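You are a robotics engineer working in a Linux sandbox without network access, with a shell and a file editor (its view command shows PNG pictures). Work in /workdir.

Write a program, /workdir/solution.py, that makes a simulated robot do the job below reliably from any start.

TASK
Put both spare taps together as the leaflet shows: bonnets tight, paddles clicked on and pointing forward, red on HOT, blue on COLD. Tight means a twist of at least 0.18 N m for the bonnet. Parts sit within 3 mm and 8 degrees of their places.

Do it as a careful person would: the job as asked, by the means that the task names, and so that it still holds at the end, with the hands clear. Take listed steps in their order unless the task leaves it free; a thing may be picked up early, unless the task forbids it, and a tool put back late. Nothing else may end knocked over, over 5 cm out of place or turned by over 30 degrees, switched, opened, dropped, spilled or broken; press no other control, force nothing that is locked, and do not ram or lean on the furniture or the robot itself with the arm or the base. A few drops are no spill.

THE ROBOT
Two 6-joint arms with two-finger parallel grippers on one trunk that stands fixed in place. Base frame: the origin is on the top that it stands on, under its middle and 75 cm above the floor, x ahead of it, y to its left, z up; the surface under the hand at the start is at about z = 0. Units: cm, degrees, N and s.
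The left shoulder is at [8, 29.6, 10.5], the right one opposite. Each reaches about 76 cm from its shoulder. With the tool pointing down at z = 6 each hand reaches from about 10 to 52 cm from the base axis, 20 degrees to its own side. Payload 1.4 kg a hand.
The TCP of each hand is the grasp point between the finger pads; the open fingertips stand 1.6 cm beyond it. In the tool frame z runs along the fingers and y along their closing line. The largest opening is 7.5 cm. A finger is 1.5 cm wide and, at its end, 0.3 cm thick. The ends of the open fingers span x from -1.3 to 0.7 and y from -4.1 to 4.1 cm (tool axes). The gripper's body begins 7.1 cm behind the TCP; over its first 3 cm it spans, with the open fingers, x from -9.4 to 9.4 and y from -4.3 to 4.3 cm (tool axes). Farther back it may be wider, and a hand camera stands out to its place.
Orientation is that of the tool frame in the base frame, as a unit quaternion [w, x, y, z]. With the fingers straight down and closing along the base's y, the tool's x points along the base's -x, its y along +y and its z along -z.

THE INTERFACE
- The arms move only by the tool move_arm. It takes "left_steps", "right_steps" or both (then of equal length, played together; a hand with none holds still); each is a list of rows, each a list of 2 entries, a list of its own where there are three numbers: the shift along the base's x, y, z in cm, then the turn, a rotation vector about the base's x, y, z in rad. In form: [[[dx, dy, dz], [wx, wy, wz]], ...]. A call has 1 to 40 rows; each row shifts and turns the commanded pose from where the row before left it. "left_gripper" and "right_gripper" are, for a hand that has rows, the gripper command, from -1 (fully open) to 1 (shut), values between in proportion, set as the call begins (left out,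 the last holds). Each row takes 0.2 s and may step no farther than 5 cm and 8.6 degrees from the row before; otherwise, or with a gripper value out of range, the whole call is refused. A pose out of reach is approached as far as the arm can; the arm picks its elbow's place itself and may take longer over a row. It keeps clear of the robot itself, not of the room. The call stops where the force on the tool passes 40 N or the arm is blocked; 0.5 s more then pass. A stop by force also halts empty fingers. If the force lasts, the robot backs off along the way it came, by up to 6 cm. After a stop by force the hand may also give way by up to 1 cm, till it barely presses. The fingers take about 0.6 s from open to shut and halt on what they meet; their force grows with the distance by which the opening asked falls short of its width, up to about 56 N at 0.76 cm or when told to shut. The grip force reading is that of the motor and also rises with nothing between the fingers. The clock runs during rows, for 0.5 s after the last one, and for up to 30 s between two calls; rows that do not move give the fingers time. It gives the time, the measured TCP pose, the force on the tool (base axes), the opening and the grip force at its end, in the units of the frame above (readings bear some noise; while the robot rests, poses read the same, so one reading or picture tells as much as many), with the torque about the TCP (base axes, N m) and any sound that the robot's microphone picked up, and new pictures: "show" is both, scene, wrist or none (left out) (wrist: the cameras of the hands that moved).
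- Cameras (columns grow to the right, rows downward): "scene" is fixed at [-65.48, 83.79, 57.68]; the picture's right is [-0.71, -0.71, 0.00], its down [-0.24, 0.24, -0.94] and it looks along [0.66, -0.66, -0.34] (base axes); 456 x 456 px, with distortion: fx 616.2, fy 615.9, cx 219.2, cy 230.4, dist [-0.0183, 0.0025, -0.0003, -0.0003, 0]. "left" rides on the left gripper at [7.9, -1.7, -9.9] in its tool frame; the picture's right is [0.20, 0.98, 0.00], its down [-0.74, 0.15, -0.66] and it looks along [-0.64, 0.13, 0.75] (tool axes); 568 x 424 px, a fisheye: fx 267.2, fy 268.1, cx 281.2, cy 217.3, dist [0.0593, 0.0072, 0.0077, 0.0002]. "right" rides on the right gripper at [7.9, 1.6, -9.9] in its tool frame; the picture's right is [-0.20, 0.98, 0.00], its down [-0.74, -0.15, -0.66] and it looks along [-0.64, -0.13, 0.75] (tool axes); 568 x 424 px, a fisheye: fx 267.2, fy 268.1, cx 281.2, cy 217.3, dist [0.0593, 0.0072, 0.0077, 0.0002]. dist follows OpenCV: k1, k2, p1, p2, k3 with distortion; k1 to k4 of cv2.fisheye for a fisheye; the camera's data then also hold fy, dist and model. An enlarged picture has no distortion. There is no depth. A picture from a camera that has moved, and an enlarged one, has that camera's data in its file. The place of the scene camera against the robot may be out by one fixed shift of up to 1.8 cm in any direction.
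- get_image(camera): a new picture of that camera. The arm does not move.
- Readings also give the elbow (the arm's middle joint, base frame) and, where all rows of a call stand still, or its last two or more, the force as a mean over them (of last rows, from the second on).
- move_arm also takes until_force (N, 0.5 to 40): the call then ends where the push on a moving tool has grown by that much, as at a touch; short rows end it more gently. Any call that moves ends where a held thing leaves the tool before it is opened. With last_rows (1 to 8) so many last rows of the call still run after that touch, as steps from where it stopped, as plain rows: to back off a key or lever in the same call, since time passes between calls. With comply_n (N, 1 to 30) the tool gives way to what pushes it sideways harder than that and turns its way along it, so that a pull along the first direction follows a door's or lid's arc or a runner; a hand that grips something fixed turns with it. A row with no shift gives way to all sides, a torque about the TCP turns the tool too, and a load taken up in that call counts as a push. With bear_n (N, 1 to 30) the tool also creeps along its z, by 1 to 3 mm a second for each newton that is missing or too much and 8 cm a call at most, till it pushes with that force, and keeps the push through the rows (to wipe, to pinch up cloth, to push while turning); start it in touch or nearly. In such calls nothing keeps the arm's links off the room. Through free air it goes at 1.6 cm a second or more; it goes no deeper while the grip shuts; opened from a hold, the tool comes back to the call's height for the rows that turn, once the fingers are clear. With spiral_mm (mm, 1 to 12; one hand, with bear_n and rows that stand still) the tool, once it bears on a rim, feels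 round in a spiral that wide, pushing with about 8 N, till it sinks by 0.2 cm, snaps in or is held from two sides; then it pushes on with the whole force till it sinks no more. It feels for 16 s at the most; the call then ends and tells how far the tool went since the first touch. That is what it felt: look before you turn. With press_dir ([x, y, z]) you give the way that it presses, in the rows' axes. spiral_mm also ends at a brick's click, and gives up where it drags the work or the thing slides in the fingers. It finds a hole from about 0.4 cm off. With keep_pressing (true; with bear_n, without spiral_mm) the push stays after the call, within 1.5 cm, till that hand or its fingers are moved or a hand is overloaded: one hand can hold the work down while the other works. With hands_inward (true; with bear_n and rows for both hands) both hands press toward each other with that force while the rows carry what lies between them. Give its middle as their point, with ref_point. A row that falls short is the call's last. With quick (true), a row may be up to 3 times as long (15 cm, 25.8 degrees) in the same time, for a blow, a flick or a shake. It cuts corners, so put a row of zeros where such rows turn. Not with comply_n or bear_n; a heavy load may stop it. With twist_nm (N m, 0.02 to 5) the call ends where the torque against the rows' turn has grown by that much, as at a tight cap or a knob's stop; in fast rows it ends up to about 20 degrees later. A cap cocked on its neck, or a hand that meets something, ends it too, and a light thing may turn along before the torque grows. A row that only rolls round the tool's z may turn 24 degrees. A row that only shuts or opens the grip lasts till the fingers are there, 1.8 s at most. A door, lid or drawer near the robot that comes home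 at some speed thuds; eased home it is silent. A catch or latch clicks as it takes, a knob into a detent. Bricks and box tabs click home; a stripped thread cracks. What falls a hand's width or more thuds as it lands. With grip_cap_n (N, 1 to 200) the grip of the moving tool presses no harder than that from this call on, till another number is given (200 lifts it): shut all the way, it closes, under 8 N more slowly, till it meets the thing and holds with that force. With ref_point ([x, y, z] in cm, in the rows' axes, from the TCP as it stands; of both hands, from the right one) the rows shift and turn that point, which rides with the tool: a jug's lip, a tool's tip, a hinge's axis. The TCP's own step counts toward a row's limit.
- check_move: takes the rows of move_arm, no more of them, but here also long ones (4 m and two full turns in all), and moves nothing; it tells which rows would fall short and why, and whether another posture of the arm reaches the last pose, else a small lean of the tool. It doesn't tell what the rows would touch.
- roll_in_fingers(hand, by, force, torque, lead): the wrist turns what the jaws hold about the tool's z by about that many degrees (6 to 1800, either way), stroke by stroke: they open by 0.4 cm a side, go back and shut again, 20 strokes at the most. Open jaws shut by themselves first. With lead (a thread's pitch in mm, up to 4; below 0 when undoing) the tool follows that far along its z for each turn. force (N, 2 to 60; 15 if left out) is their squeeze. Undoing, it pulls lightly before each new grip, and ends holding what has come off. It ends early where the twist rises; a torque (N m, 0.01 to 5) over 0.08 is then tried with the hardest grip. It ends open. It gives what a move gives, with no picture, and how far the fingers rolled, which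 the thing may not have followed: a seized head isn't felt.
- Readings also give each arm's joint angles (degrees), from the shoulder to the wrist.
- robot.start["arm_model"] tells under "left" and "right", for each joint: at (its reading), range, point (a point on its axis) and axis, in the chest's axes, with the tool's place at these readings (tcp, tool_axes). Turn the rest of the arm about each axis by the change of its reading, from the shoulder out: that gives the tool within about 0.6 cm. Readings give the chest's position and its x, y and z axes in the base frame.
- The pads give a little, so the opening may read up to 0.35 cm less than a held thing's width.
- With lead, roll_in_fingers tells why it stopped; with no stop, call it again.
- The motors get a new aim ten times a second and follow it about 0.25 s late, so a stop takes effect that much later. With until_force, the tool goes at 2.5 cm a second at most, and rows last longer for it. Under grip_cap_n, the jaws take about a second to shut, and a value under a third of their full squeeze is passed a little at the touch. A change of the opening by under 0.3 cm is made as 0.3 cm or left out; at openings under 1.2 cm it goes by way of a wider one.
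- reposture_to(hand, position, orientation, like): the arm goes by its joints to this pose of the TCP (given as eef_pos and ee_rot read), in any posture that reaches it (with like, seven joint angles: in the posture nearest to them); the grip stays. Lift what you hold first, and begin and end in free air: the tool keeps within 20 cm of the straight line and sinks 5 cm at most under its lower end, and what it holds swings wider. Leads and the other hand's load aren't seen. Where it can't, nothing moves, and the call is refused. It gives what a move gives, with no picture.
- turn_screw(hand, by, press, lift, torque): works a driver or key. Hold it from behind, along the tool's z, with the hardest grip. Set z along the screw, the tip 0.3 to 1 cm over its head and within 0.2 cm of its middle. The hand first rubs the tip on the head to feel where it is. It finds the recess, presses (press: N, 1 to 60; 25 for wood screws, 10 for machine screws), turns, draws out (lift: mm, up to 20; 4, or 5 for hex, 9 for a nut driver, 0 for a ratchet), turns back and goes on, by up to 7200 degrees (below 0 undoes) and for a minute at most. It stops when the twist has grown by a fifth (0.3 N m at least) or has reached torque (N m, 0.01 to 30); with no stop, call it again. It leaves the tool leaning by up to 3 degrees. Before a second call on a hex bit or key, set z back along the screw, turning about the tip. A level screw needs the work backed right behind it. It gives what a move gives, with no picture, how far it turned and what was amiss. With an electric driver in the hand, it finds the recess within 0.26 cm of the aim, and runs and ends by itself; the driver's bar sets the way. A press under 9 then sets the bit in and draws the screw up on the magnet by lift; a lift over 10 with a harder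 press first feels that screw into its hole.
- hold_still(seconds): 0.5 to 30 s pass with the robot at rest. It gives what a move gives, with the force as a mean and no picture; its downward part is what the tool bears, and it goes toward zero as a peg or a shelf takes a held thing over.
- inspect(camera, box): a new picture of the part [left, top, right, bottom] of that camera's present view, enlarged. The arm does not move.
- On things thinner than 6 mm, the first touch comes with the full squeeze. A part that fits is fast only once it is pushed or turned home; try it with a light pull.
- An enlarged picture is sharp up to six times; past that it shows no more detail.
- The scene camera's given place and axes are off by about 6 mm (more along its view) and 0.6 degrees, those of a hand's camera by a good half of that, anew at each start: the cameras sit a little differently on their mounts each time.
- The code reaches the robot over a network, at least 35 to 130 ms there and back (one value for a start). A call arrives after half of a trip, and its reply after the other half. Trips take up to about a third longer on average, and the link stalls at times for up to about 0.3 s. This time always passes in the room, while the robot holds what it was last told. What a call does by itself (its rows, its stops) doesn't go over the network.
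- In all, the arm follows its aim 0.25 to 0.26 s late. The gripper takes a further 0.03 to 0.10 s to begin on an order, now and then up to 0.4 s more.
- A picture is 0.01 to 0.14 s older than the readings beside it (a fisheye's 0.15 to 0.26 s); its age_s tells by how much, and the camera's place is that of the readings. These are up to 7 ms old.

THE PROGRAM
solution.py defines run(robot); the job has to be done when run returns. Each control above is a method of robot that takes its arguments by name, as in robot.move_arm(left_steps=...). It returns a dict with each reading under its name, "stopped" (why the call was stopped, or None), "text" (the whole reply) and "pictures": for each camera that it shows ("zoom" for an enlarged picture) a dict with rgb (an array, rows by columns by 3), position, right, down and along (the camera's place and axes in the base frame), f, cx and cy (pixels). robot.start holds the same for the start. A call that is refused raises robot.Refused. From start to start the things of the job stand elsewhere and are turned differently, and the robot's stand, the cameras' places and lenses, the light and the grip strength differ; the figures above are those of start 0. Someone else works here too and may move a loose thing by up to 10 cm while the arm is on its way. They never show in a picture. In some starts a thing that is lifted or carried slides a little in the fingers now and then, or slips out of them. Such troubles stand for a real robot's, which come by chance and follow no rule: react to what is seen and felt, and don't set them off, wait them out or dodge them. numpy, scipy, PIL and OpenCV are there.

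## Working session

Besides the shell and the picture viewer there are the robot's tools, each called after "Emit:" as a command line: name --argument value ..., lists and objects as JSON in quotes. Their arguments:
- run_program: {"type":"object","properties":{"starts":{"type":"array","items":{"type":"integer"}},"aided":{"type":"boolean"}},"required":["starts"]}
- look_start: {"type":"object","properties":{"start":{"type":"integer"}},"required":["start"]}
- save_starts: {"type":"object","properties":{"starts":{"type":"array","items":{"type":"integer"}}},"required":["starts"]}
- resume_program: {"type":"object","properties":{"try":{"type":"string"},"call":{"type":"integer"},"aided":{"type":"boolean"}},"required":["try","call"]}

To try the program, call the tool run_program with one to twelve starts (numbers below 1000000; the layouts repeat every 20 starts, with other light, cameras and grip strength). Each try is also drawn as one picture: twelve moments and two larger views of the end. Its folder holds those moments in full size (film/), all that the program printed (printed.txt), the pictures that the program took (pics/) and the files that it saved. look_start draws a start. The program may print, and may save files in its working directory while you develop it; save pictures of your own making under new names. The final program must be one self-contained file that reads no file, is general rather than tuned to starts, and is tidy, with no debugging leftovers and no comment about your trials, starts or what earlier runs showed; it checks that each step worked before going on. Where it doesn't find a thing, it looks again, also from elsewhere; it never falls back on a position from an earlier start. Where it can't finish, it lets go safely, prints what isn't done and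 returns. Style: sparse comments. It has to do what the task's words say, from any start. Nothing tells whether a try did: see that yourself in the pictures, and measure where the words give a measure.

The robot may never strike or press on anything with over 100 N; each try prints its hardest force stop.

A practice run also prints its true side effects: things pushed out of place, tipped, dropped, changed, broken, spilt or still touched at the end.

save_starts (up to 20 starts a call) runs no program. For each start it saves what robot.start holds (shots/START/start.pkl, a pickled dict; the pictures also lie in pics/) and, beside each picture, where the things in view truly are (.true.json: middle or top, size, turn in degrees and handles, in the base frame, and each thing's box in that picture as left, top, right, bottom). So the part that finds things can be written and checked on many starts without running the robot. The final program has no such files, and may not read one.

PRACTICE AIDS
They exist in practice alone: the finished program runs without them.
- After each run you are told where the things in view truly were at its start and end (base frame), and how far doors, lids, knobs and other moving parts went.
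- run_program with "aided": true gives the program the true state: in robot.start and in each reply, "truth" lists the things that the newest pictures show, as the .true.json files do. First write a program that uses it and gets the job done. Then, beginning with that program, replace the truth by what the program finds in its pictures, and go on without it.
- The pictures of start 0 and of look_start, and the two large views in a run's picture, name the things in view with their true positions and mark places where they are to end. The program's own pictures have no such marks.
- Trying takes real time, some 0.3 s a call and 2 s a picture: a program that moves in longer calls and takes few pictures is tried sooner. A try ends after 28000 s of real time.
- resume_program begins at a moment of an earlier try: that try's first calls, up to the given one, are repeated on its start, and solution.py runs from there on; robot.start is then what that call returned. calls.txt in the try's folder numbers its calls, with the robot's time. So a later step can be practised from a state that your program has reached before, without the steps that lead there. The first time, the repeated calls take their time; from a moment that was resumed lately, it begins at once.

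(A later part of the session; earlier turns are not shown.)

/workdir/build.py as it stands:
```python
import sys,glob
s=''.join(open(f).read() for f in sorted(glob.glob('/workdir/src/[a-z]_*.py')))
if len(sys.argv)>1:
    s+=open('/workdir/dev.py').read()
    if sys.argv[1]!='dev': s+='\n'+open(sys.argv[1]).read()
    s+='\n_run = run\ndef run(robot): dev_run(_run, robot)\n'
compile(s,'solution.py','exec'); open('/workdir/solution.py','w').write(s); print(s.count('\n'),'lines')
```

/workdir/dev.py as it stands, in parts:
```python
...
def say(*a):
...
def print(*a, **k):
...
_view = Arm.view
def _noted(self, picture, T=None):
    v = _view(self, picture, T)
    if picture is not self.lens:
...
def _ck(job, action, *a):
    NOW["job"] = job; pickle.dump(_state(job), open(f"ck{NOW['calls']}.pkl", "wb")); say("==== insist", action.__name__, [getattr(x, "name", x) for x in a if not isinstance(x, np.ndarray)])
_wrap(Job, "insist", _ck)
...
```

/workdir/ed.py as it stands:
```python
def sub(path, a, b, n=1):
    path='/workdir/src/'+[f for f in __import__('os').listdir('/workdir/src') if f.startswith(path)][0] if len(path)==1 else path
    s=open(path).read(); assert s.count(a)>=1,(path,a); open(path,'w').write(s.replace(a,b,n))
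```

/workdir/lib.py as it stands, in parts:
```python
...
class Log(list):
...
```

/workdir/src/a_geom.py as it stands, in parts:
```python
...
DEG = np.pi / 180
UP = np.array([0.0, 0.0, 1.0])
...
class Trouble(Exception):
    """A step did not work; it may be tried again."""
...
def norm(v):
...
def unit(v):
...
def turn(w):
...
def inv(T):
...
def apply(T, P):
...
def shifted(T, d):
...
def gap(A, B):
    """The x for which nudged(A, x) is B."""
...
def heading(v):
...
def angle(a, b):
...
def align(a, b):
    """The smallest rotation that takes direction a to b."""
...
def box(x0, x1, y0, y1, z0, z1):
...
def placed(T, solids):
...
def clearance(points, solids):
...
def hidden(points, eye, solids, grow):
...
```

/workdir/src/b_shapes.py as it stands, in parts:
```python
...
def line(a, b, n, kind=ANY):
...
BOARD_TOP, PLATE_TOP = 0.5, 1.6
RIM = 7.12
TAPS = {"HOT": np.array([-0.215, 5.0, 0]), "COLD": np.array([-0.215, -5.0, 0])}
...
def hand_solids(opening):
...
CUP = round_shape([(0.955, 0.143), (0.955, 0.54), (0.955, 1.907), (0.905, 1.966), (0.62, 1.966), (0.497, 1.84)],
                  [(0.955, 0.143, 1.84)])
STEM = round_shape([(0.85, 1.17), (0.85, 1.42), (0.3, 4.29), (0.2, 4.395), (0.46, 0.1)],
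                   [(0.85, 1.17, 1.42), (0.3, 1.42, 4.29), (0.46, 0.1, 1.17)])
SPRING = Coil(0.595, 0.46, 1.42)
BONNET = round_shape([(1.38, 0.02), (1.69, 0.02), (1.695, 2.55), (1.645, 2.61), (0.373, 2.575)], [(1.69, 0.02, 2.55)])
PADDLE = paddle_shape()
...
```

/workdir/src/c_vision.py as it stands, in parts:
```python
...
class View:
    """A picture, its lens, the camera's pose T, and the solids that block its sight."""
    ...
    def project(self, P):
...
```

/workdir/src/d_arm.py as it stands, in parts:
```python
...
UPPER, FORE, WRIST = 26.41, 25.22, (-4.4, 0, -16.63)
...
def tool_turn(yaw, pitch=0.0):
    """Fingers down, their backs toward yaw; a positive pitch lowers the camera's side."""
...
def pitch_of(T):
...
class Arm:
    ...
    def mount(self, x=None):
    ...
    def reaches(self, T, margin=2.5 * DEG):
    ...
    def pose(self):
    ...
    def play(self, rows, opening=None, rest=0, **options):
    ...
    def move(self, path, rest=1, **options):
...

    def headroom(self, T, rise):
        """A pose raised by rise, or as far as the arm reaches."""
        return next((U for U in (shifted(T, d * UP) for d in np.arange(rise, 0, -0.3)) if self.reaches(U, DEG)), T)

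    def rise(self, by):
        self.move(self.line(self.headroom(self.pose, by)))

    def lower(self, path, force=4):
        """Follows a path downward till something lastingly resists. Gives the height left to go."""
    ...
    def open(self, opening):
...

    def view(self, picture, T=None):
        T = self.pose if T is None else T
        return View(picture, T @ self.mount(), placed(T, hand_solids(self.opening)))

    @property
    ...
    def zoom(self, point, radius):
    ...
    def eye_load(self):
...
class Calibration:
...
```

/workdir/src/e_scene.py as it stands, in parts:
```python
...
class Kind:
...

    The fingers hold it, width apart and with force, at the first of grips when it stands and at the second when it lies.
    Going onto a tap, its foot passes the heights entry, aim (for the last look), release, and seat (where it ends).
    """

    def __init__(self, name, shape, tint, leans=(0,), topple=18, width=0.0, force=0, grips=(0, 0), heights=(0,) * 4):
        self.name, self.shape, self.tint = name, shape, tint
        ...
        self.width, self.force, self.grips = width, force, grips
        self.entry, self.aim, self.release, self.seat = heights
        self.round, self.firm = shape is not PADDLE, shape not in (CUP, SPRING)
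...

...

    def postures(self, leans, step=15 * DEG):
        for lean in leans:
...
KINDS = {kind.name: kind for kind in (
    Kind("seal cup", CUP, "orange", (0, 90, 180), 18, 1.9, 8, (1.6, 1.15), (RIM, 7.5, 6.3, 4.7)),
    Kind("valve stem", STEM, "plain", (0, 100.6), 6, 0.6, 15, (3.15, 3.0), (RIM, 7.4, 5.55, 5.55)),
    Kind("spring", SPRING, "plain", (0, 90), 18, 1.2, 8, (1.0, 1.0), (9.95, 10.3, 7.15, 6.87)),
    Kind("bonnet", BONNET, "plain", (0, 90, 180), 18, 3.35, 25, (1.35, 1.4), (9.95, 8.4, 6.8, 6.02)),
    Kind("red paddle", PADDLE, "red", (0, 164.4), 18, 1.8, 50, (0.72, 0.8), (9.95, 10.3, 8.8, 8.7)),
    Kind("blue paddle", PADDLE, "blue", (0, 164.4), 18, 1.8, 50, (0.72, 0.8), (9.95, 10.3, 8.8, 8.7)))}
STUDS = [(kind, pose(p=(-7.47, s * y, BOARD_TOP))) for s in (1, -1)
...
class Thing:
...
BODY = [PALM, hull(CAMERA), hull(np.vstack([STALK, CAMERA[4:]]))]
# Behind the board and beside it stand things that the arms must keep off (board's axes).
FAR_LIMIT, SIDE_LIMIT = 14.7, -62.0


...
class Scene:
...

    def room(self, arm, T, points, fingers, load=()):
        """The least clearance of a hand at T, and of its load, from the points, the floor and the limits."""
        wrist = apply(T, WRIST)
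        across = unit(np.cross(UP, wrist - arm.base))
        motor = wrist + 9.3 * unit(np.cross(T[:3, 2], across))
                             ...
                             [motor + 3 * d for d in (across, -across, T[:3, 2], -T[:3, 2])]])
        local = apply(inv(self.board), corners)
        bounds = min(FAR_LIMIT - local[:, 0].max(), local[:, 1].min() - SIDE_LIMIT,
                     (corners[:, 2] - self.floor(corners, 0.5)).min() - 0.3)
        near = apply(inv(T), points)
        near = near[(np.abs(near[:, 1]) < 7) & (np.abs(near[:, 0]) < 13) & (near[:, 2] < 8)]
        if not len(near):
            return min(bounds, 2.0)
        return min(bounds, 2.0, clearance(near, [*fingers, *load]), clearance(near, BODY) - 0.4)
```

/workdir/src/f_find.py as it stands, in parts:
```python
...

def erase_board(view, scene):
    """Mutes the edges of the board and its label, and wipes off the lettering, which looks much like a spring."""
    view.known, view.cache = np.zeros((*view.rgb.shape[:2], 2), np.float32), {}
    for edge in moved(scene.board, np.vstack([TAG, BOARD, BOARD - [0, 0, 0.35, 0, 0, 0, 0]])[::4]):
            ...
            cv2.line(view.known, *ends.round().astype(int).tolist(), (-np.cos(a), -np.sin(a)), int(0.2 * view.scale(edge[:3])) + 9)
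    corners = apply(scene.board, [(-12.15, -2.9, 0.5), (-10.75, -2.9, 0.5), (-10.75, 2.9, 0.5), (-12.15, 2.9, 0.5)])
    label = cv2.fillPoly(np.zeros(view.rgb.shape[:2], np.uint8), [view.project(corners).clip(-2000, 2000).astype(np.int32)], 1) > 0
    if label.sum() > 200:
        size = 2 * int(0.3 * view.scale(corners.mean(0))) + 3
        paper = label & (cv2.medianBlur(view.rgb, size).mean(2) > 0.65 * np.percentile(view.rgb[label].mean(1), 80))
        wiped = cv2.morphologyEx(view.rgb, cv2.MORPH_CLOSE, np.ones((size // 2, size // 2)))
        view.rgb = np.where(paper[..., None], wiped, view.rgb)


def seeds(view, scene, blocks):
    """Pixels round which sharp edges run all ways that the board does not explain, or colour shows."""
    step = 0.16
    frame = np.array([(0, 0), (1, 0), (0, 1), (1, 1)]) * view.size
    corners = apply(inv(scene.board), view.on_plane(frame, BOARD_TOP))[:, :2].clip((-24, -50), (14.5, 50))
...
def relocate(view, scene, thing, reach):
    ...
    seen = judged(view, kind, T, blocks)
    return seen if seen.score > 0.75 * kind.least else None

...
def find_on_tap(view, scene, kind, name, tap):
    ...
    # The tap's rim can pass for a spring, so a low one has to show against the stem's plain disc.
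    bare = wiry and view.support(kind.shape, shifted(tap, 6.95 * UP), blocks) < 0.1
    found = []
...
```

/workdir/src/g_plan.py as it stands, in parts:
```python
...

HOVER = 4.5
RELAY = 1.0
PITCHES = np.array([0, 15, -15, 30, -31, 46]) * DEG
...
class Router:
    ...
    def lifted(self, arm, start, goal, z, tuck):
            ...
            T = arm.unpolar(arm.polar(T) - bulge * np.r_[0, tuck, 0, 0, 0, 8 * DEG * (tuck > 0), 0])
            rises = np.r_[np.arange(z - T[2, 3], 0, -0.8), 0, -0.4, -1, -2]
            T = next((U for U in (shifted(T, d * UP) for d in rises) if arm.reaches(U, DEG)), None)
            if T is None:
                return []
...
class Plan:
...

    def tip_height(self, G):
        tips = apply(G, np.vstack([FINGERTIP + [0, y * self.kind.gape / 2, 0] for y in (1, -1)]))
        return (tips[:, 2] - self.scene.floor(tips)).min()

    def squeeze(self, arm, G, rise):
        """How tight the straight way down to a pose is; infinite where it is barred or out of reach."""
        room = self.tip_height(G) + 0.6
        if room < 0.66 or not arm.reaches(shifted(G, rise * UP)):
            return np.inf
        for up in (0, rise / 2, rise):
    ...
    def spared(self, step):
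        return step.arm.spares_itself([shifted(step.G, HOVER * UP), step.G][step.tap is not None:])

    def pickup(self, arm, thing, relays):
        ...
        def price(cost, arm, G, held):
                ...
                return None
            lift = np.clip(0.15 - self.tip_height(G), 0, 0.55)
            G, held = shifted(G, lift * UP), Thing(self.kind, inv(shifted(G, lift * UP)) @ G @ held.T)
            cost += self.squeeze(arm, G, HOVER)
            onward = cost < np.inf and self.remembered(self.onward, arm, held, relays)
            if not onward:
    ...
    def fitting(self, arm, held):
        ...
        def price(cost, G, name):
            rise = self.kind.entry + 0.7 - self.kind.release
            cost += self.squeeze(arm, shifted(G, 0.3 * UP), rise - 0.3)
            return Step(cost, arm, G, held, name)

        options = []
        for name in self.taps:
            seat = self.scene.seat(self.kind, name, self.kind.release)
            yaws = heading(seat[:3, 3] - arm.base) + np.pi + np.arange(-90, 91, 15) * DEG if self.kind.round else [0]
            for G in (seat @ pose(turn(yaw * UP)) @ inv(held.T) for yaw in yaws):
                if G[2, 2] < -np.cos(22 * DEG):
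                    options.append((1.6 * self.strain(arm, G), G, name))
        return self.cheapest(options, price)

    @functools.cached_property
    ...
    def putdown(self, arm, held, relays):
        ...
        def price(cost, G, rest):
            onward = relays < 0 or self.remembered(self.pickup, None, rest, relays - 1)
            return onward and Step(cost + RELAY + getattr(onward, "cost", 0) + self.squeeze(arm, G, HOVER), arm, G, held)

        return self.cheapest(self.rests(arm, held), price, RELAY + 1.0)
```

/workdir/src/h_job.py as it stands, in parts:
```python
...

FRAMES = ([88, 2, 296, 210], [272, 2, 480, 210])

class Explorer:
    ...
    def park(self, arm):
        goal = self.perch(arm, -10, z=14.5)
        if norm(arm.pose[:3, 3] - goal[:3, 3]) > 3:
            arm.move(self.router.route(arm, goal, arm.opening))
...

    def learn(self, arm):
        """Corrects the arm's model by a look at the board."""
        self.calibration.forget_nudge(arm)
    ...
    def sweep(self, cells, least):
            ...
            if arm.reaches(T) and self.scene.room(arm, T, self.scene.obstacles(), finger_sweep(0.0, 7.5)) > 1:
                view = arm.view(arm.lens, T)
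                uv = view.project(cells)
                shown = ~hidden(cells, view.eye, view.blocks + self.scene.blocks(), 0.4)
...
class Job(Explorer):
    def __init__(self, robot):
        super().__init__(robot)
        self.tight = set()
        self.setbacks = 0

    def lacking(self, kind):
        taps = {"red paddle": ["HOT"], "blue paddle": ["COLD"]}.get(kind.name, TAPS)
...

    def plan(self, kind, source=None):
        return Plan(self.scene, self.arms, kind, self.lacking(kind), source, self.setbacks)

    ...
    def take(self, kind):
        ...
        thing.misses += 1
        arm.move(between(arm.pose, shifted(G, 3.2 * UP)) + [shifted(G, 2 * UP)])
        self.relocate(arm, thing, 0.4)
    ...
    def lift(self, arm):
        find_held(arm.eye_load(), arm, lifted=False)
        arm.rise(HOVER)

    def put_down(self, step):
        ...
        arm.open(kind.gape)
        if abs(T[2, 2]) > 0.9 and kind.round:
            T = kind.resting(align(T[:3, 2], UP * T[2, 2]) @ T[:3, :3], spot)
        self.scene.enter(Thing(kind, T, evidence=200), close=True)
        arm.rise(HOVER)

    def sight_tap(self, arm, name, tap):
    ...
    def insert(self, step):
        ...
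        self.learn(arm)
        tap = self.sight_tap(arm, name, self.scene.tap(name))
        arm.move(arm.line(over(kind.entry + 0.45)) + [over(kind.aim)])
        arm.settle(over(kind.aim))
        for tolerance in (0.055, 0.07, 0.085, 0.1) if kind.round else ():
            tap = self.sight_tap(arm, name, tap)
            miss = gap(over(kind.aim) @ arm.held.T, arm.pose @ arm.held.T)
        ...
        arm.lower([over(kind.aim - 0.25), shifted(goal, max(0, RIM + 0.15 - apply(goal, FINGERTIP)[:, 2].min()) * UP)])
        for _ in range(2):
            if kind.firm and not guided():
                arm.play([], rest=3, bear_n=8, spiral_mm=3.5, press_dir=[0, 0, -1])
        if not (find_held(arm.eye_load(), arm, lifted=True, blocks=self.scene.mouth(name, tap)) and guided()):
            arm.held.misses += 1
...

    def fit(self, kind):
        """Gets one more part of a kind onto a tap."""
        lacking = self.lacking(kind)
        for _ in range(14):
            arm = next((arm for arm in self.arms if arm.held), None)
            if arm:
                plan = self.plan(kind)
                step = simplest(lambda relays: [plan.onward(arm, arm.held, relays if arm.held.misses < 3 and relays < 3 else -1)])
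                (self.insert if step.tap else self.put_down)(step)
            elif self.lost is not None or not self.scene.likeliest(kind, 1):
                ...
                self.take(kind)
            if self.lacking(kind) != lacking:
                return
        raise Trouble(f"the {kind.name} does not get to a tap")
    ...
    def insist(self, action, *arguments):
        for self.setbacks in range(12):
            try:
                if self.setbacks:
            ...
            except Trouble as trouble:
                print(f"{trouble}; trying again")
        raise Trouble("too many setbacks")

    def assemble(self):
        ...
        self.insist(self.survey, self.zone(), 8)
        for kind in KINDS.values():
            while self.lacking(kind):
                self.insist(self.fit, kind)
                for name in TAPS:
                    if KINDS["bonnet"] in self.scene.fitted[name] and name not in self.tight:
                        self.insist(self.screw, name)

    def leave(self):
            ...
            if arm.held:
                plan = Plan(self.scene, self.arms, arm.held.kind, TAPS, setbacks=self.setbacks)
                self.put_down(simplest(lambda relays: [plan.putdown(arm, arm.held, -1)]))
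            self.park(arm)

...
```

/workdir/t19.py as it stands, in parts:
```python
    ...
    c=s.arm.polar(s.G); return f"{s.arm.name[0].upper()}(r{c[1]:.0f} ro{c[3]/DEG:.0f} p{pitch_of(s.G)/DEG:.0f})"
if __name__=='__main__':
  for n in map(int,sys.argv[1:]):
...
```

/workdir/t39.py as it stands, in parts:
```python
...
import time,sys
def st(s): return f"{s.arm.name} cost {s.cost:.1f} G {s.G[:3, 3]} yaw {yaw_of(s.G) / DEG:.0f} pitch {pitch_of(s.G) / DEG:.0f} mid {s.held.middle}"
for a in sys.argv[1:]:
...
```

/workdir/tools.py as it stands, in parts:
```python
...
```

View /workdir/v/a.png

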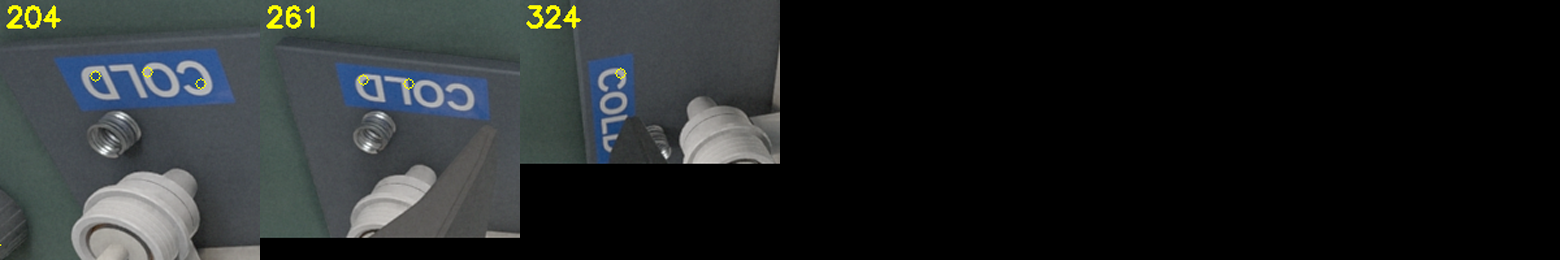

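```bash
cd /workdir && awk '/^\[(18[5-9]|19[0-9]|2[0-2][0-9]) /' runs/020_start230/trace.txt | grep -v " board " | cut -c1-170
```

```text
[185 c185 237s]  choose right cost 3.3 G [ 17.13 -13.69   2.59] yaw 10 pitch 15  spring [ 17.3  -13.66   1.17] lean 0 yaw 0 sc 0.64
[187 c187 240s]   relocate 187 spring [ 17.39 -13.57   1.16] lean 0 yaw -0 sc 0.63 [ 0.87  0.91 -0.06]
[188 c188 242s]   lower left -0.06 z 2.53 F [0.1, 1.1, 0.6]
[189 c189 245s]   close 1.15 18.60 F [0.4, -0.2, -0.8]
[190 c190 245s]   held 190 True 0.62 open 1.15 mid [ 0.23 -0.    1.26] moved [-0.49 -0.01  0.15] [ 0.01 -0.08 -0.02]
[191 c191 247s]  insert right cost 2.2 G [28.2  -3.8   9.15] yaw 49 pitch 15 COLD
[193 c193 250s]   stop/heard: stopped in row 11 (right hand): the held thing left the tool; the comm thud
[193 c193 250s] PRINT stopped in row 11 (right hand): the held thing left the tool; trying again
[193 c193 250s]  recover
[195 c195 253s]  search spring
[198 c198 256s]   tap 198 COLD moved [ 0.35  0.43 -0.24] part None lean None
[198 c198 256s]   on_tap 198 None
[204 c204 268s]   sight 204 spring 0.47; bonnet 0.82
[204 c204 268s]   map bonnet [29.08 15.15  1.88] lean 0 yaw -0 sc 0.86 trust 190
[204 c204 268s]   map blue paddle [28.92 32.87  0.85] lean 5 yaw 123 sc 0.76 trust 216
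[204 c204 268s]   map spring [35.22 26.9   1.21] lean 0 yaw 0 sc 0.56 trust 63
[204 c204 268s]   map red paddle [ 29.78 -24.61   1.22] lean 0 yaw -109 sc 0.78 trust 77
[204 c204 268s]   map spring [24.66 -4.57  2.32] lean 0 yaw -0 sc 0.47 trust 18
[204 c204 268s]   map bonnet [ 29.86 -13.67   1.91] lean 0 yaw -0 sc 0.85 trust 208
[204 c204 268s]  choose left cost 4.2 G [35.22 26.9   2.64] yaw 114 pitch -0  spring [35.22 26.9   1.21] lean 0 yaw 0 sc 0.56
[207 c207 280s]   sight 207 spring 0.67
[207 c207 280s]   relocate 207 spring [35.1  26.89  1.2 ] lean 0 yaw 0 sc 0.67 [-1.2  -0.05 -0.09]
[208 c208 280s]   relocate 208 spring [35.09 26.91  1.16] lean 0 yaw 0 sc 0.75 [-0.08  0.02  0.06]
[208 c208 280s]  choose left cost 4.2 G [35.09 26.91  2.59] yaw 114 pitch -0  spring [35.09 26.91  1.16] lean 0 yaw 0 sc 0.67
[210 c210 283s]   relocate 210 spring [35.03 26.69  1.16] lean 0 yaw 0 sc 0.72 [-0.54 -2.18 -0.07]
[211 c211 285s]   lower left -0.15 z 2.44 F [-1.2, 0.6, -0.4]
[214 c214 290s]   close 1.12 20.00 F [-1.7, -0.1, -0.8]
[215 c215 290s]   held 215 True 0.76 open 1.12 mid [ 0.09 -0.02  1.37] moved [-0.73 -0.25  0.04] [-0.   -0.03 -0.09]
[216 c216 292s]  insert left cost 2.5 G [28.46  6.29  9.24] yaw -2 pitch -0 HOT
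[219 c219 299s]   held 219 True 0.71 open 1.12 mid [ 0.09 -0.02  1.37] moved [ 0. -0.  0.] [-0.  0.  0.]
[219 c219 299s]   tap 219 HOT moved [ 0.36  0.29 -0.07] part [  1.87   0.05 119.58] lean [-0.92  0.35]
[222 c222 302s]   held 222 True 0.71 open 1.12 mid [ 0.09 -0.02  1.37] moved [-0.  0.  0.] [-0. -0.  0.]
[222 c222 302s]   tap 222 HOT moved [ 0.05 -0.22 -0.15] part [ -0.17   0.95 102.96] lean [ 0.11 -0.24]
[224 c224 304s]   held 224 True 0.70 open 1.12 mid [ 0.09 -0.02  1.37] moved [ 0.  0. -0.] [-0. -0. -0.]
[224 c224 304s]   tap 224 HOT moved [0.42 0.21 0.1 ] part [ -0.67   0.18 100.94] lean [ 0.23 -0.02]
[225 c225 307s]   lower left 0.28 z 9.33 F [0.5, 0.0, 0.9]
[226 c226 307s]   held 226 True 0.57 open 1.12 mid [ 0.09 -0.02  1.37] moved [-0. -0.  0.] [-0.  0. -0.]
[229 c229 312s]   tap 229 HOT moved [0.38 0.4  0.13] part None lean None
[229 c229 312s]   on_tap 229 (array([-0.09, -0.06,  7.29]), 0.62, 'lean', 0, 'yaw', -0.0)
[229 c229 312s] ==== insist fit ['spring']
[229 c229 312s]  choose right cost 4.3 G [24.66 -4.57  3.75] yaw 159 pitch -0  spring [24.66 -4.57  2.32] lean 0 yaw -0 sc 0.47
```

```bash
cd /workdir && cat > t50.py <<'E'
from lib import *
import re
np.set_printoptions(precision=2,suppress=True,linewidth=200)
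def tr(L,i):
    t=L[i][2].get('truth') or []
    if isinstance(t,dict): t=sum((v['things'] if isinstance(v,dict) else v for v in t.values()),[])
    return t
R={}
for run in sorted(glob.glob('/workdir/runs/020*')+glob.glob('/workdir/runs/019*')):
    L=Log(run)
    for l in open(run+'/trace.txt'):
        m=re.search(r'relocate (\d+) (.*?) \[(.*?)\] lean (\d+) yaw \S+ sc (\S+)',l)
        if m:
            p=np.array(m[3].split(),float); ok=any(x['name']==m[2] and norm(np.array(x['centre'])-p)<1.5 for x in tr(L,int(m[1])))
            R.setdefault((m[2][-6:],ok,45<int(m[4])<135),[]).append(float(m[5]))
for k,v in sorted(R.items()): print(k,len(v),np.sort(v)[:8],np.sort(v)[-4:])
E
timeout 300 python3 t50.py
```

```text
('al cup', True, False) 115 [0.73 0.79 0.79 0.79 0.82 0.83 0.83 0.83] [0.94 0.94 0.94 0.94]
('al cup', True, True) 3 [0.84 0.84 0.86] [0.84 0.84 0.86]
('bonnet', True, False) 67 [0.6  0.66 0.72 0.74 0.78 0.79 0.8  0.81] [0.93 0.94 0.95 0.95]
('e stem', True, False) 80 [0.59 0.63 0.63 0.63 0.65 0.65 0.66 0.67] [0.88 0.89 0.9  0.93]
('paddle', True, False) 91 [0.69 0.73 0.77 0.77 0.77 0.79 0.79 0.8 ] [0.94 0.95 0.96 0.96]
('spring', False, False) 9 [0.21 0.29 0.29 0.33 0.35 0.43 0.46 0.46] [0.43 0.46 0.46 0.56]
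('spring', False, True) 4 [0.21 0.21 0.22 0.3 ] [0.21 0.21 0.22 0.3 ]
('spring', True, False) 89 [0.22 0.48 0.49 0.51 0.52 0.53 0.53 0.55] [0.77 0.77 0.79 0.81]
('spring', True, True) 3 [0.41 0.41 0.46] [0.41 0.41 0.46]
```

```bash
cd /workdir && python3 - <<'E'
from ed import sub
# kinds
sub('e','''    Going onto a tap, its foot passes the heights entry, aim (for the last look), release, and seat (where it ends).
''','''    Going onto a tap, its foot passes the height entry, halts at aim for the last looks, is safe to let go below
    guided, is lowered to release, and ends at seat.
''')
sub('e','heights=(0,) * 4):','heights=(0,) * 5):')
sub('e','self.entry, self.aim, self.release, self.seat = heights','self.entry, self.aim, self.guided, self.release, self.seat = heights')
sub('e','''    Kind("seal cup", CUP, "orange", (0, 90, 180), 18, 1.9, 8, (1.6, 1.15), (RIM, 7.5, 6.3, 4.7)),
    Kind("valve stem", STEM, "plain", (0, 100.6), 6, 0.6, 15, (3.15, 3.0), (RIM, 7.4, 5.55, 5.55)),
    Kind("spring", SPRING, "plain", (0, 90), 18, 1.2, 8, (1.0, 1.0), (9.95, 10.3, 7.15, 6.87)),
    Kind("bonnet", BONNET, "plain", (0, 90, 180), 18, 3.35, 25, (1.35, 1.4), (9.95, 8.4, 6.8, 6.02)),
    Kind("red paddle", PADDLE, "red", (0, 164.4), 18, 1.8, 50, (0.72, 0.8), (9.95, 10.3, 8.8, 8.7)),
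    Kind("blue paddle", PADDLE, "blue", (0, 164.4), 18, 1.8, 50, (0.72, 0.8), (9.95, 10.3, 8.8, 8.7)))}''',
'''    Kind("seal cup", CUP, "orange", (0, 90, 180), 18, 1.9, 6, (1.6, 1.15), (RIM, 7.5, 6.95, 6.6, 4.7)),
    Kind("valve stem", STEM, "plain", (0, 100.7), 6, 0.6, 15, (3.15, 3.0), (RIM, 7.0, 5.95, 5.4, 5.55)),
    Kind("spring", SPRING, "plain", (0, 90), 18, 1.2, 8, (1.0, 1.0), (9.95, 10.3, 8.5, 7.1, 6.95)),
    Kind("bonnet", BONNET, "plain", (0, 90, 180), 18, 3.35, 25, (1.35, 1.4), (9.95, 8.4, 7.15, 6.6, 6.02)),
    Kind("red paddle", PADDLE, "red", (0, 164.4), 18, 1.8, 50, (0.72, 0.8), (9.95, 10.3, 9.15, 8.6, 8.7)),
    Kind("blue paddle", PADDLE, "blue", (0, 164.4), 18, 1.8, 50, (0.72, 0.8), (9.95, 10.3, 9.15, 8.6, 8.7)))}''')
sub('e','''# Behind the board and beside it stand things that the arms must keep off (board's axes).
FAR_LIMIT, SIDE_LIMIT = 14.7, -62.0
''','''# What the arms must keep off, in the board's axes: all behind it, the wall beside it, the dispenser's paddles.
KEEP_OFF = [box(14.7, 99, -99, 99, -9, 99), box(-99, 99, -99, -62, -9, 99), box(12.5, 99, 28.5, 47.5, 17.5, 99)]
''')
sub('e','''    def room(self, arm, T, points, fingers, load=()):
        """The least clearance of a hand at T, and of its load, from the points, the floor and the limits."""
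        wrist = apply(T, WRIST)
''','''    def bounds(self, arm, T):
        """The least clearance of a hand and wrist at T from the floor, the other arm's foot and the surroundings."""
        wrist = apply(T, WRIST)
''')
sub('e','''        local = apply(inv(self.board), corners)
        bounds = min(FAR_LIMIT - local[:, 0].max(), local[:, 1].min() - SIDE_LIMIT,
                     (corners[:, 2] - self.floor(corners, 0.5)).min() - 0.3)
        near = apply(inv(T), points)
        near = near[(np.abs(near[:, 1]) < 7) & (np.abs(near[:, 0]) < 13) & (near[:, 2] < 8)]
        if not len(near):
            return min(bounds, 2.0)
        return min(bounds, 2.0, clearance(near, [*fingers, *load]), clearance(near, BODY) - 0.4)
''','''        return min(clearance(apply(inv(self.board), corners), KEEP_OFF), (corners[:, 2] - self.floor(corners, 0.5)).min() - 0.3,
                   norm(corners[:, :2] - arm.base[:2] * [1, -1]).min() - 8)

    def room(self, arm, T, points, fingers, load=()):
        """The least clearance of a hand at T, and of its load, from the points and the bounds."""
        room, near = min(self.bounds(arm, T), 2.0), apply(inv(T), points)
        near = near[(np.abs(near[:, 1]) < 7) & (np.abs(near[:, 0]) < 13) & (near[:, 2] < 8)]
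        if not len(near):
            return room
        return min(room, clearance(near, [*fingers, *load]), clearance(near, BODY) - 0.4)

    def above(self, arm, T, rise=HOVER):
        """A pose raised by rise, or as far as the arm's reach and the bounds allow."""
        least = min(self.bounds(arm, T), 0.3) - 0.01
        raised = (shifted(T, d * UP) for d in np.arange(rise, 0, -0.3))
        return next((U for U in raised if arm.reaches(U, DEG) and self.bounds(arm, U) >= least), T)
''')
sub('e','''KEEP_OFF = [''','''KEEP_OFF = [''')
sub('e','''box(12.5, 99, 28.5, 47.5, 17.5, 99)]
''','''box(12.5, 99, 28.5, 47.5, 17.5, 99)]
HOVER, LOW_HOVER = 4.5, 3.0
''')
sub('g','''HOVER = 4.5
''','')
sub('d','''    def headroom(self, T, rise):
        """A pose raised by rise, or as far as the arm reaches."""
        return next((U for U in (shifted(T, d * UP) for d in np.arange(rise, 0, -0.3)) if self.reaches(U, DEG)), T)

    def rise(self, by):
        self.move(self.line(self.headroom(self.pose, by)))

''','')
sub('g','''            rises = np.r_[np.arange(z - T[2, 3], 0, -0.8), 0, -0.4, -1, -2]
            T = next((U for U in (shifted(T, d * UP) for d in rises) if arm.reaches(U, DEG)), None)
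''','''            T = self.scene.above(arm, T, z - T[2, 3])
            T = next((U for U in (shifted(T, -d * UP) for d in (0, 0.4, 1, 2)) if arm.reaches(U, DEG)), None)
''')
sub('g','''    def tip_height(self, G):
        tips = apply(G, np.vstack([FINGERTIP + [0, y * self.kind.gape / 2, 0] for y in (1, -1)]))
        return (tips[:, 2] - self.scene.floor(tips)).min()

    def squeeze(self, arm, G, rise):
''','''    def tip_height(self, G):
        tips = apply(G, np.vstack([FINGERTIP + [0, y * self.kind.gape / 2, 0] for y in (1, -1)]))
        return (tips[:, 2] - self.scene.floor(tips)).min()

    def off_floor(self, G):
        return shifted(G, np.clip(0.15 - self.tip_height(G), 0, 0.55) * UP)

    def squeeze(self, arm, G, rise=LOW_HOVER):
''')
sub('g','''[shifted(step.G, HOVER * UP), step.G][step.tap is not None:]''','''[self.scene.above(step.arm, step.G), step.G][step.tap is not None:]''')
sub('g','''            lift = np.clip(0.15 - self.tip_height(G), 0, 0.55)
            G, held = shifted(G, lift * UP), Thing(self.kind, inv(shifted(G, lift * UP)) @ G @ held.T)
            cost += self.squeeze(arm, G, HOVER)
''','''            part, G = G @ held.T, self.off_floor(G)
            held = Thing(self.kind, inv(G) @ part)
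            cost += self.squeeze(arm, G)
''')
sub('g','''            rise = self.kind.entry + 0.7 - self.kind.release
            cost += self.squeeze(arm, shifted(G, 0.3 * UP), rise - 0.3)
            return Step(cost, arm, G, held, name)

        options = []
        for name in self.taps:
            seat = self.scene.seat(self.kind, name, self.kind.release)
            yaws = heading(seat[:3, 3] - arm.base) + np.pi + np.arange(-90, 91, 15) * DEG if self.kind.round else [0]
            for G in (seat @ pose(turn(yaw * UP)) @ inv(held.T) for yaw in yaws):
                if G[2, 2] < -np.cos(22 * DEG):
                    options.append((1.6 * self.strain(arm, G), G, name))
        return self.cheapest(options, price)
''','''            cost += self.squeeze(arm, shifted(G, 0.5 * UP), kind.entry + 0.2 - kind.release)
            return Step(cost, arm, G, held, name)

        # A stem that has lain cannot be stood up on the board, so it goes in with the hand tipped far over.
        kind, options = self.kind, []
        pitch = np.arctan2(-held.T[0, 2], -held.T[2, 2]) / DEG
        if not (-62 if kind.shape is STEM else -22) < pitch < 22:
            return None
        for name in self.taps:
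            seat = self.scene.seat(kind, name, kind.release)
            yaws = heading(seat[:3, 3] - arm.base) + np.pi + np.arange(-120, 121, 15) * DEG if kind.round else [0]
            for G in (seat @ pose(turn(yaw * UP)) @ inv(held.T) for yaw in yaws):
                options.append((1.6 * self.strain(arm, G) + 3 * (pitch < -22), G, name))
        return self.cheapest(options, price)
''')
sub('g','''            onward = relays < 0 or self.remembered(self.pickup, None, rest, relays - 1)
            return onward and Step(cost + RELAY + getattr(onward, "cost", 0) + self.squeeze(arm, G, HOVER), arm, G, held)
''','''            G = self.off_floor(G)
            cost += RELAY + self.squeeze(arm, G)
            onward = cost < np.inf and (relays < 0 or self.remembered(self.pickup, None, rest, relays - 1))
            return onward and Step(cost + getattr(onward, "cost", 0), arm, G, held)
''')
# finding
sub('f','''def erase_board(view, scene):
    """Mutes the edges of the board and its label, and wipes off the lettering, which looks much like a spring."""
''','''def area(view, T, xs, ys, z):
    """The pixels that show a level rectangle, and its pixels per cm."""
    corners = apply(T, [(xs[i], ys[j], z) for i, j in ((0, 0), (1, 0), (1, 1), (0, 1))])
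    pixels = view.project(corners).clip(-2000, 2000).astype(np.int32)
    return cv2.fillPoly(np.zeros(view.rgb.shape[:2], np.uint8), [pixels], 1) > 0, view.scale(corners.mean(0))


def erase_board(view, scene):
    """Mutes the edges of the board and its label, and wipes off all lettering, which looks much like a spring."""
''')
sub('f','''    corners = apply(scene.board, [(-12.15, -2.9, 0.5), (-10.75, -2.9, 0.5), (-10.75, 2.9, 0.5), (-12.15, 2.9, 0.5)])
    label = cv2.fillPoly(np.zeros(view.rgb.shape[:2], np.uint8), [view.project(corners).clip(-2000, 2000).astype(np.int32)], 1) > 0
    if label.sum() > 200:
        size = 2 * int(0.3 * view.scale(corners.mean(0))) + 3
''','''    label, scale = area(view, scene.board, (-12.15, -10.75), (-2.9, 2.9), BOARD_TOP)
    if label.sum() > 200:
        size = 2 * int(0.3 * scale) + 3
''')
sub('f','''        view.rgb = np.where(paper[..., None], wiped, view.rgb)
''','''        view.rgb = np.where(paper[..., None], wiped, view.rgb)
    for s in (1, -1):
        label, scale = area(view, scene.holder, (-4.55, -2.8), (2.4 * s, 7.6 * s), PLATE_TOP)
        if label.sum() > 200:
            wiped = cv2.morphologyEx(view.rgb, cv2.MORPH_OPEN, np.ones((2 * int(0.2 * scale) + 3,) * 2))
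            view.rgb = np.where(label[..., None], wiped, view.rgb)
''')
sub('f','return seen if seen.score > 0.75 * kind.least else None','return seen if seen.score > max(0.75 * kind.least, 0.31) else None')
sub('f','shifted(tap, 6.95 * UP), blocks) < 0.1','shifted(tap, kind.seat * UP), blocks) < 0.1')
E
grep -n "HOVER\|headroom\|\.rise(\|release" src/*.py | grep -v "^src/e"
```

```text
src/g_plan.py:129:    def squeeze(self, arm, G, rise=LOW_HOVER):
src/g_plan.py:167:            eyes = [apply(G, arm.drawn_mount[:3, 3]) + up * UP for up in (0, HOVER)]
src/g_plan.py:183:            cost += self.squeeze(arm, shifted(G, 0.5 * UP), kind.entry + 0.2 - kind.release)
src/g_plan.py:192:            seat = self.scene.seat(kind, name, kind.release)
src/h_job.py:186:        self.travel(arm, shifted(G, HOVER * UP), kind.gape)
src/h_job.py:194:        if np.abs(gap(arm.pose, shifted(G, HOVER * UP)) * [1, 1, 1, 8, 8, 8]).max() > 1:
src/h_job.py:195:            self.travel(arm, shifted(G, HOVER * UP))
src/h_job.py:218:        arm.rise(HOVER)
src/h_job.py:223:        self.travel(arm, shifted(step.G, HOVER * UP))
src/h_job.py:236:        arm.rise(HOVER)
src/h_job.py:263:            return T[2, 3] < kind.release + (0.35 if kind.firm else 0.5) and angle(T[:3, 2], UP) < 9 * DEG
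src/h_job.py:267:        self.travel(arm, arm.headroom(start, 1.2) if kind.round else shifted(start, 3.0 * arm.side * start[:3, 1]))
src/h_job.py:278:        goal = over(kind.release - 0.2)
src/h_job.py:290:        arm.rise(max(2.5, kind.entry + 0.7 - kind.release))
src/h_job.py:307:        found = find_tap(view, self.scene, name, tap, placed(self.scene.seat(kind, name, kind.release), kind.shape.solids))
src/h_job.py:313:        seated = (inv(tap) @ seen.T)[2, 3] < kind.release + 0.4 and angle(seen.T[:3, 2], UP) < 10 * DEG
src/h_job.py:330:        self.travel(arm, arm.headroom(pose(tool_turn(heading(foot - arm.base) + roll), foot + 10.5 * UP), 2.0), gape)
src/h_job.py:379:        arm.rise(3.5)
src/h_job.py:431:                arm.play(arm.rows(arm.line(arm.headroom(arm.pose, HOVER))))
```

```bash
cd /workdir && python3 - <<'E'
from ed import sub
sub('e','(9.95, 10.3, 8.5, 7.1, 6.95)','(9.95, 10.3, 8.5, 7.3, 6.95)')
sub('h','FRAMES = ([88, 2, 296, 210], [272, 2, 480, 210])','FRAMES = ([88, 2, 296, 210], [272, 2, 480, 210], [180, 150, 388, 358])')
sub('h','''        goal = self.perch(arm, -10, z=14.5)
        if norm''','''        goal = self.perch(arm, -22, z=14.5)
        if norm''')
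sub('h','''    def learn(self, arm):
''','''    def rise(self, arm, by=HOVER):
        arm.move(arm.line(self.scene.above(arm, arm.pose, by)))

    def learn(self, arm):
''')
sub('h','''                view = arm.view(arm.lens, T)
''','''                view = View(arm.lens, T @ arm.mount(), placed(T, hand_solids(7.5)))
''')
sub('d','''    def view(self, picture, T=None):
        T = self.pose if T is None else T
        return View(picture, T @ self.mount(), placed(T, hand_solids(self.opening)))
''','''    def view(self, picture):
        return View(picture, self.pose @ self.mount(), placed(self.pose, hand_solids(self.opening)))
''')
sub('/workdir/dev.py','''def _noted(self, picture, T=None):
    v = _view(self, picture, T)''','''def _noted(self, picture):
    v = _view(self, picture)''')
sub('h','''        self.tight = set()
        self.setbacks = 0
''','''        self.tight = set()
        self.disturbed = set()  # taps from which a part has been lifted again
        self.setbacks, self.patience = 0, 50
''')
sub('h','''    def plan(self, kind, source=None):
''','''    def due(self):
        return next(filter(self.lacking, KINDS.values()), None)

    def plan(self, kind, source=None):
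''')
sub('h','self.travel(arm, shifted(G, HOVER * UP), kind.gape)','self.travel(arm, self.scene.above(arm, G), kind.gape)')
sub('h','''        if np.abs(gap(arm.pose, shifted(G, HOVER * UP)) * [1, 1, 1, 8, 8, 8]).max() > 1:
            self.travel(arm, shifted(G, HOVER * UP))
''','''        if np.abs(gap(arm.pose, self.scene.above(arm, G)) * [1, 1, 1, 8, 8, 8]).max() > 1:
            self.travel(arm, self.scene.above(arm, G))
''')
sub('h','shifted(G, 3.2 * UP)','shifted(G, LOW_HOVER * UP)')
sub('h','''        find_held(arm.eye_load(), arm, lifted=False)
        arm.rise(HOVER)
''','''        find_held(arm.eye_load(), arm, lifted=False)
        self.rise(arm)
''')
sub('h','self.travel(arm, shifted(step.G, HOVER * UP))','self.travel(arm, self.scene.above(arm, step.G))')
sub('h','''        if abs(T[2, 2]) > 0.9 and kind.round:
            T = kind.resting(align(T[:3, 2], UP * T[2, 2]) @ T[:3, :3], spot)
        self.scene.enter(Thing(kind, T, evidence=200), close=True)
        arm.rise(HOVER)
''','''        self.scene.enter(Thing(kind, kind.settled(T[:3, :3], spot), evidence=200), close=True)
        self.rise(arm)

    def set_aside(self, arm):
        plan = Plan(self.scene, self.arms, arm.held.kind, TAPS, setbacks=self.setbacks)
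        self.put_down(simplest(lambda relays: [plan.putdown(arm, arm.held, -1)]))
''')
sub('e','''    def postures(self''','''    def settled(self, R, point):
        """Its pose once it has tipped from R into the nearest way to rest."""
        lean = angle(R[:, 2], UP)
        tip = self.leans[np.abs(self.leans - lean).argmin()] - lean
        return self.resting(turn(tip * unit(np.cross(UP, R[:, 2]))) @ R, point)

    def postures(self''')
sub('h','''            return T[2, 3] < kind.release + (0.35 if kind.firm else 0.5) and angle(T[:3, 2], UP) < 9 * DEG
''','''            return T[2, 3] < kind.guided and (kind.shape.wiry or angle(T[:3, 2], UP) < 9 * DEG)
''')
sub('h','arm.headroom(start, 1.2)','self.scene.above(arm, start, 1.2)')
sub('h','''        tap = self.sight_tap(arm, name, self.scene.tap(name))
''','''        tap = self.sight_tap(arm, name, self.scene.tap(name))
        if name in self.disturbed:
            self.audit(arm, name, tap)
        self.disturbed.add(name)
''')
sub('h','''        goal = over(kind.release - 0.2)
''','''        goal = over(kind.release)
''')
sub('h','''        for _ in range(2):
            if kind.firm and not guided():
                arm.play([], rest=3, bear_n=8, spiral_mm=3.5, press_dir=[0, 0, -1])
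''','''        if kind.firm and arm.held.misses and not guided():
            arm.play([], rest=3, bear_n=8, spiral_mm=3.5, press_dir=[0, 0, -1])
''')
sub('h','''        arm.rise(max(2.5, kind.entry + 0.7 - kind.release))
        if not self.check_tap(arm, kind, name):
            raise Trouble(f"the {kind.name} is not on the {name} tap")
''','''        self.rise(arm, max(2.5, kind.entry + 0.5 - kind.release))
        if not self.check_tap(arm if abs(pitch_of(arm.pose)) < 25 * DEG else self.visit(name, kind.gape), kind, name):
            raise Trouble(f"the {kind.name} is not on the {name} tap")

    def audit(self, arm, name, tap):
        """Makes sure that the part last fitted to a tap has not come off with another."""
        fitted = self.scene.fitted[name]
        self.disturbed.discard(name)
        if not fitted or fitted[-1].shape is BONNET:
            return
        kind = fitted.pop()
        top = apply(tap, min(kind.seat + kind.height, 8.0) * UP)
        view = arm.zoom(top, kind.radius + 1.4)
        view.blocks += arm.load
        if not (hidden(top[None], view.eye, view.blocks, 0.2)[0] or find_on_tap(view, self.scene, kind, name, tap)):
            self.lost = tap[:3, 3]
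            raise Trouble(f"the {kind.name} has come off the {name} tap")
        fitted.append(kind)
''')
sub('h','''        seated = (inv(tap) @ seen.T)[2, 3] < kind.release + 0.4 and angle(seen.T[:3, 2], UP) < 10 * DEG
        if seated and (kind.round or self.link.snapped):
            self.scene.fitted[name].append(kind)
            return True
''','''        low = (inv(tap) @ seen.T)[2, 3] < (kind.seat + 1.2 if kind.shape is CUP else kind.guided)
        if low and angle(seen.T[:3, 2], UP) < (10 if kind.firm else 16) * DEG and (kind.round or self.link.snapped):
            self.scene.fitted[name].append(kind)
            self.disturbed.discard(name)
            return True
        self.disturbed.add(name)
''')
sub('h','arm.headroom(pose(tool_turn(heading(foot - arm.base) + roll), foot + 10.5 * UP), 2.0)','self.scene.above(arm, pose(tool_turn(heading(foot - arm.base) + roll), foot + 10.5 * UP), 2.0)')
sub('h','arm.rise(3.5)','self.rise(arm, 3.5)')
sub('h','''    def fit(self, kind):
        """Gets one more part of a kind onto a tap."""
        lacking = self.lacking(kind)
        for _ in range(14):
            arm = next((arm for arm in self.arms if arm.held), None)
            if arm:
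                plan = self.plan(kind)
                step = simplest(lambda relays: [plan.onward(arm, arm.held, relays if arm.held.misses < 3 and relays < 3 else -1)])
''','''    def fit(self):
        """Gets one more part onto a tap."""
        kind, done = self.due(), len(self.scene.built())
        for _ in range(14):
            arm = next((arm for arm in self.arms if arm.held), None)
            if arm and (arm.held.kind is not kind or arm.held.misses > 2):
                self.set_aside(arm)
            elif arm:
                plan = self.plan(kind)
                step = simplest(lambda relays: [plan.onward(arm, arm.held, relays if relays < 3 else -1)])
''')
sub('h','''            if self.lacking(kind) != lacking:
''','''            if len(self.scene.built()) > done:
''')
sub('h','arm.line(arm.headroom(arm.pose, HOVER))','arm.line(self.scene.above(arm, arm.pose))')
sub('h','''        for self.setbacks in range(12):
''','''        for self.setbacks in range(max(min(self.patience, 16), 4)):
''')
sub('h','''                print(f"{trouble}; trying again")
''','''                self.patience -= 1
                print(f"{trouble}; trying again")
''')
sub('h','''        for kind in KINDS.values():
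            while self.lacking(kind):
                self.insist(self.fit, kind)
                for name in TAPS:
                    if KINDS["bonnet"] in self.scene.fitted[name] and name not in self.tight:
                        self.insist(self.screw, name)
''','''        while self.due() and self.patience > 0:
            self.insist(self.fit)
            for name in TAPS:
                if KINDS["bonnet"] in self.scene.fitted[name] and name not in self.tight:
                    self.insist(self.screw, name)
''')
sub('h','''                plan = Plan(self.scene, self.arms, arm.held.kind, TAPS, setbacks=self.setbacks)
                self.put_down(simplest(lambda relays: [plan.putdown(arm, arm.held, -1)]))
            self.park(arm)''','''                self.set_aside(arm)
            self.park(arm)''')
sub('/workdir/dev.py','''say("==== insist", action.__name__, [getattr(x, "name", x) for x in a if not isinstance(x, np.ndarray)])''','''say("==== insist", action.__name__, [job.due().name] if action.__name__ == "fit" else [x for x in a if not isinstance(x, np.ndarray)])''')
E
sed -n '/def put_down/,/def set_aside/p' src/h_job.py; grep -n "lean 10" runs/020_start229/trace.txt | head -3
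```

```text
    def put_down(self, step):
        arm, kind, T = step.arm, step.held.kind, step.G @ step.held.T
        spot = self.scene.grounded(apply(T, kind.middle))
        self.travel(arm, self.scene.above(arm, step.G))
        self.learn(arm)
        self.glance(arm, spot)
        if any(norm((t.middle - spot)[:2]) < t.kind.radius / 2 + kind.radius + 0.5 for t in self.scene.things):
            raise Trouble(f"the place for the {kind.name} is taken")
        find_held(arm.eye_load(), arm, lifted=True)
        G = T @ inv(arm.held.T)
        if not arm.grips(kind) or arm.lower([shifted(G, 3 * UP), shifted(G, 0.8 * UP), shifted(G, -0.15 * UP)], 3) > 1.5:
            raise Trouble(f"the {kind.name} could not be put down")
        arm.open(kind.gape)
        self.scene.enter(Thing(kind, kind.settled(T[:3, :3], spot), evidence=200), close=True)
        self.rise(arm)

    def set_aside(self, arm):
145:[163 c163 212s]   map valve stem [30.11  6.39  1.14] lean 101 yaw 68 sc 0.64 trust 24
189:[209 c209 309s]   map valve stem [30.12  6.42  1.19] lean 101 yaw 69 sc 0.63 trust 91
233:[255 c255 416s]   map valve stem [30.1   6.42  1.14] lean 101 yaw 69 sc 0.67 trust 137
```

```bash
cd /workdir && python3 build.py dev && timeout 200 python3 t39.py 020_start229,255,stem; cat > t51.py <<'E'
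from t19 import *
def chain_of(j,t,taps):
    sc=j.scene; K=t.kind; o=''; t0=time.time()
    for _ in range(4):
        P=Plan(sc,j.arms,K,taps,t)
        try:
            s=simplest(lambda r:[P.pickup(None,t,r)]); nx=simplest(lambda r:[P.onward(s.arm,s.held,r)])
        except Trouble: return o+'FAIL %.0fs'%(time.time()-t0)
        o+=f'{s.cost:.1f} '+show(s)+'>'+show(nx)+' '
        if nx.tap: return o+nx.tap+' %.0fs'%(time.time()-t0)
        T=nx.G@s.held.T; t=Thing(K,K.settled(T[:3,:3],sc.grounded(apply(T,K.middle))))
    return o+'LOOP'
if __name__=='__main__':
  n=int(sys.argv[1]); K=next(k for nm,k in KINDS.items() if sys.argv[2] in nm); lean=K.leans[int(sys.argv[3])]; rng=np.random.default_rng(n)
  j=setup(n); sc=j.scene; order=list(KINDS.values()); i=min(order.index(K),4)
  sc.things=[t for t in sc.things if order.index(t.kind)>i or (i==4 and t.kind is not K and not t.kind.round)]
  for nm in TAPS: sc.fitted[nm]=order[:i]
  for _ in range(int(sys.argv[4])):
    p=apply(sc.board,(rng.uniform(-13,9),rng.uniform(-30,36),0)); yaw=rng.uniform(-180,180); tap=['HOT','COLD'][int(p[1]<sc.board[1,3])]
    t=Thing(K,K.resting(turn(yaw*DEG*UP)@turn([0,lean,0]),sc.grounded(p)))
    if norm((sc.obstacles()[sc.obstacles()[:,2]>.6]-t.middle)[:,:2]).min()<K.radius: continue
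    print(n,np.round(p[:2]),round(yaw),tap,chain_of(j,t,[tap]),flush=True)
E
(timeout 280 python3 t51.py 0 stem 1 10 > v/o1.txt &  timeout 280 python3 t51.py 3 stem 1 10 > v/o2.txt; wait); cat v/o1.txt v/o2.txt
```

```text
2187 lines
020_start229 stem left cost 13.9 G [30.49  7.41  2.32] yaw -111 pitch 15 mid [-0.69  0.    1.42] 3.2
0 [16. 26.] 149 HOT FAIL 0s
0 [29. 20.] 16 HOT 12.7 L(r25 ro38 p15)>L(r22 ro107 p15) 7.6 L(r22 ro-76 p46)>L(r32 ro-103 p-55) HOT 9s
0 [ 34. -26.] 83 COLD FAIL 0s
0 [19. 29.] 15 HOT 17.3 L(r15 ro18 p-31)>L(r22 ro-108 p-31) 7.6 L(r22 ro72 p46)>L(r32 ro-103 p-55) HOT 11s
0 [18. 16.] 53 HOT 11.4 L(r18 ro-82 p15)>L(r22 ro-2 p15) 7.0 L(r22 ro-2 p46)>L(r32 ro-103 p-55) HOT 14s
0 [37. 17.] 54 HOT FAIL 0s
3 [ 17. -22.] 108 COLD 15.5 R(r14 ro-109 p15)>R(r21 ro-14 p15) 7.1 R(r21 ro-14 p46)>R(r28 ro102 p-55) COLD 8s
3 [ 26. -27.] 84 COLD 12.2 R(r20 ro-106 p15)>R(r21 ro-14 p15) 7.1 R(r21 ro-14 p46)>R(r28 ro102 p-55) COLD 7s
3 [ 18. -12.] 6 COLD 12.9 R(r22 ro-49 p15)>R(r22 ro-102 p15) 7.6 R(r22 ro81 p46)>R(r28 ro102 p-55) COLD 11s
3 [ 37. -19.] 53 COLD FAIL 0s
3 [ 37. -18.] -67 COLD FAIL 0s
```

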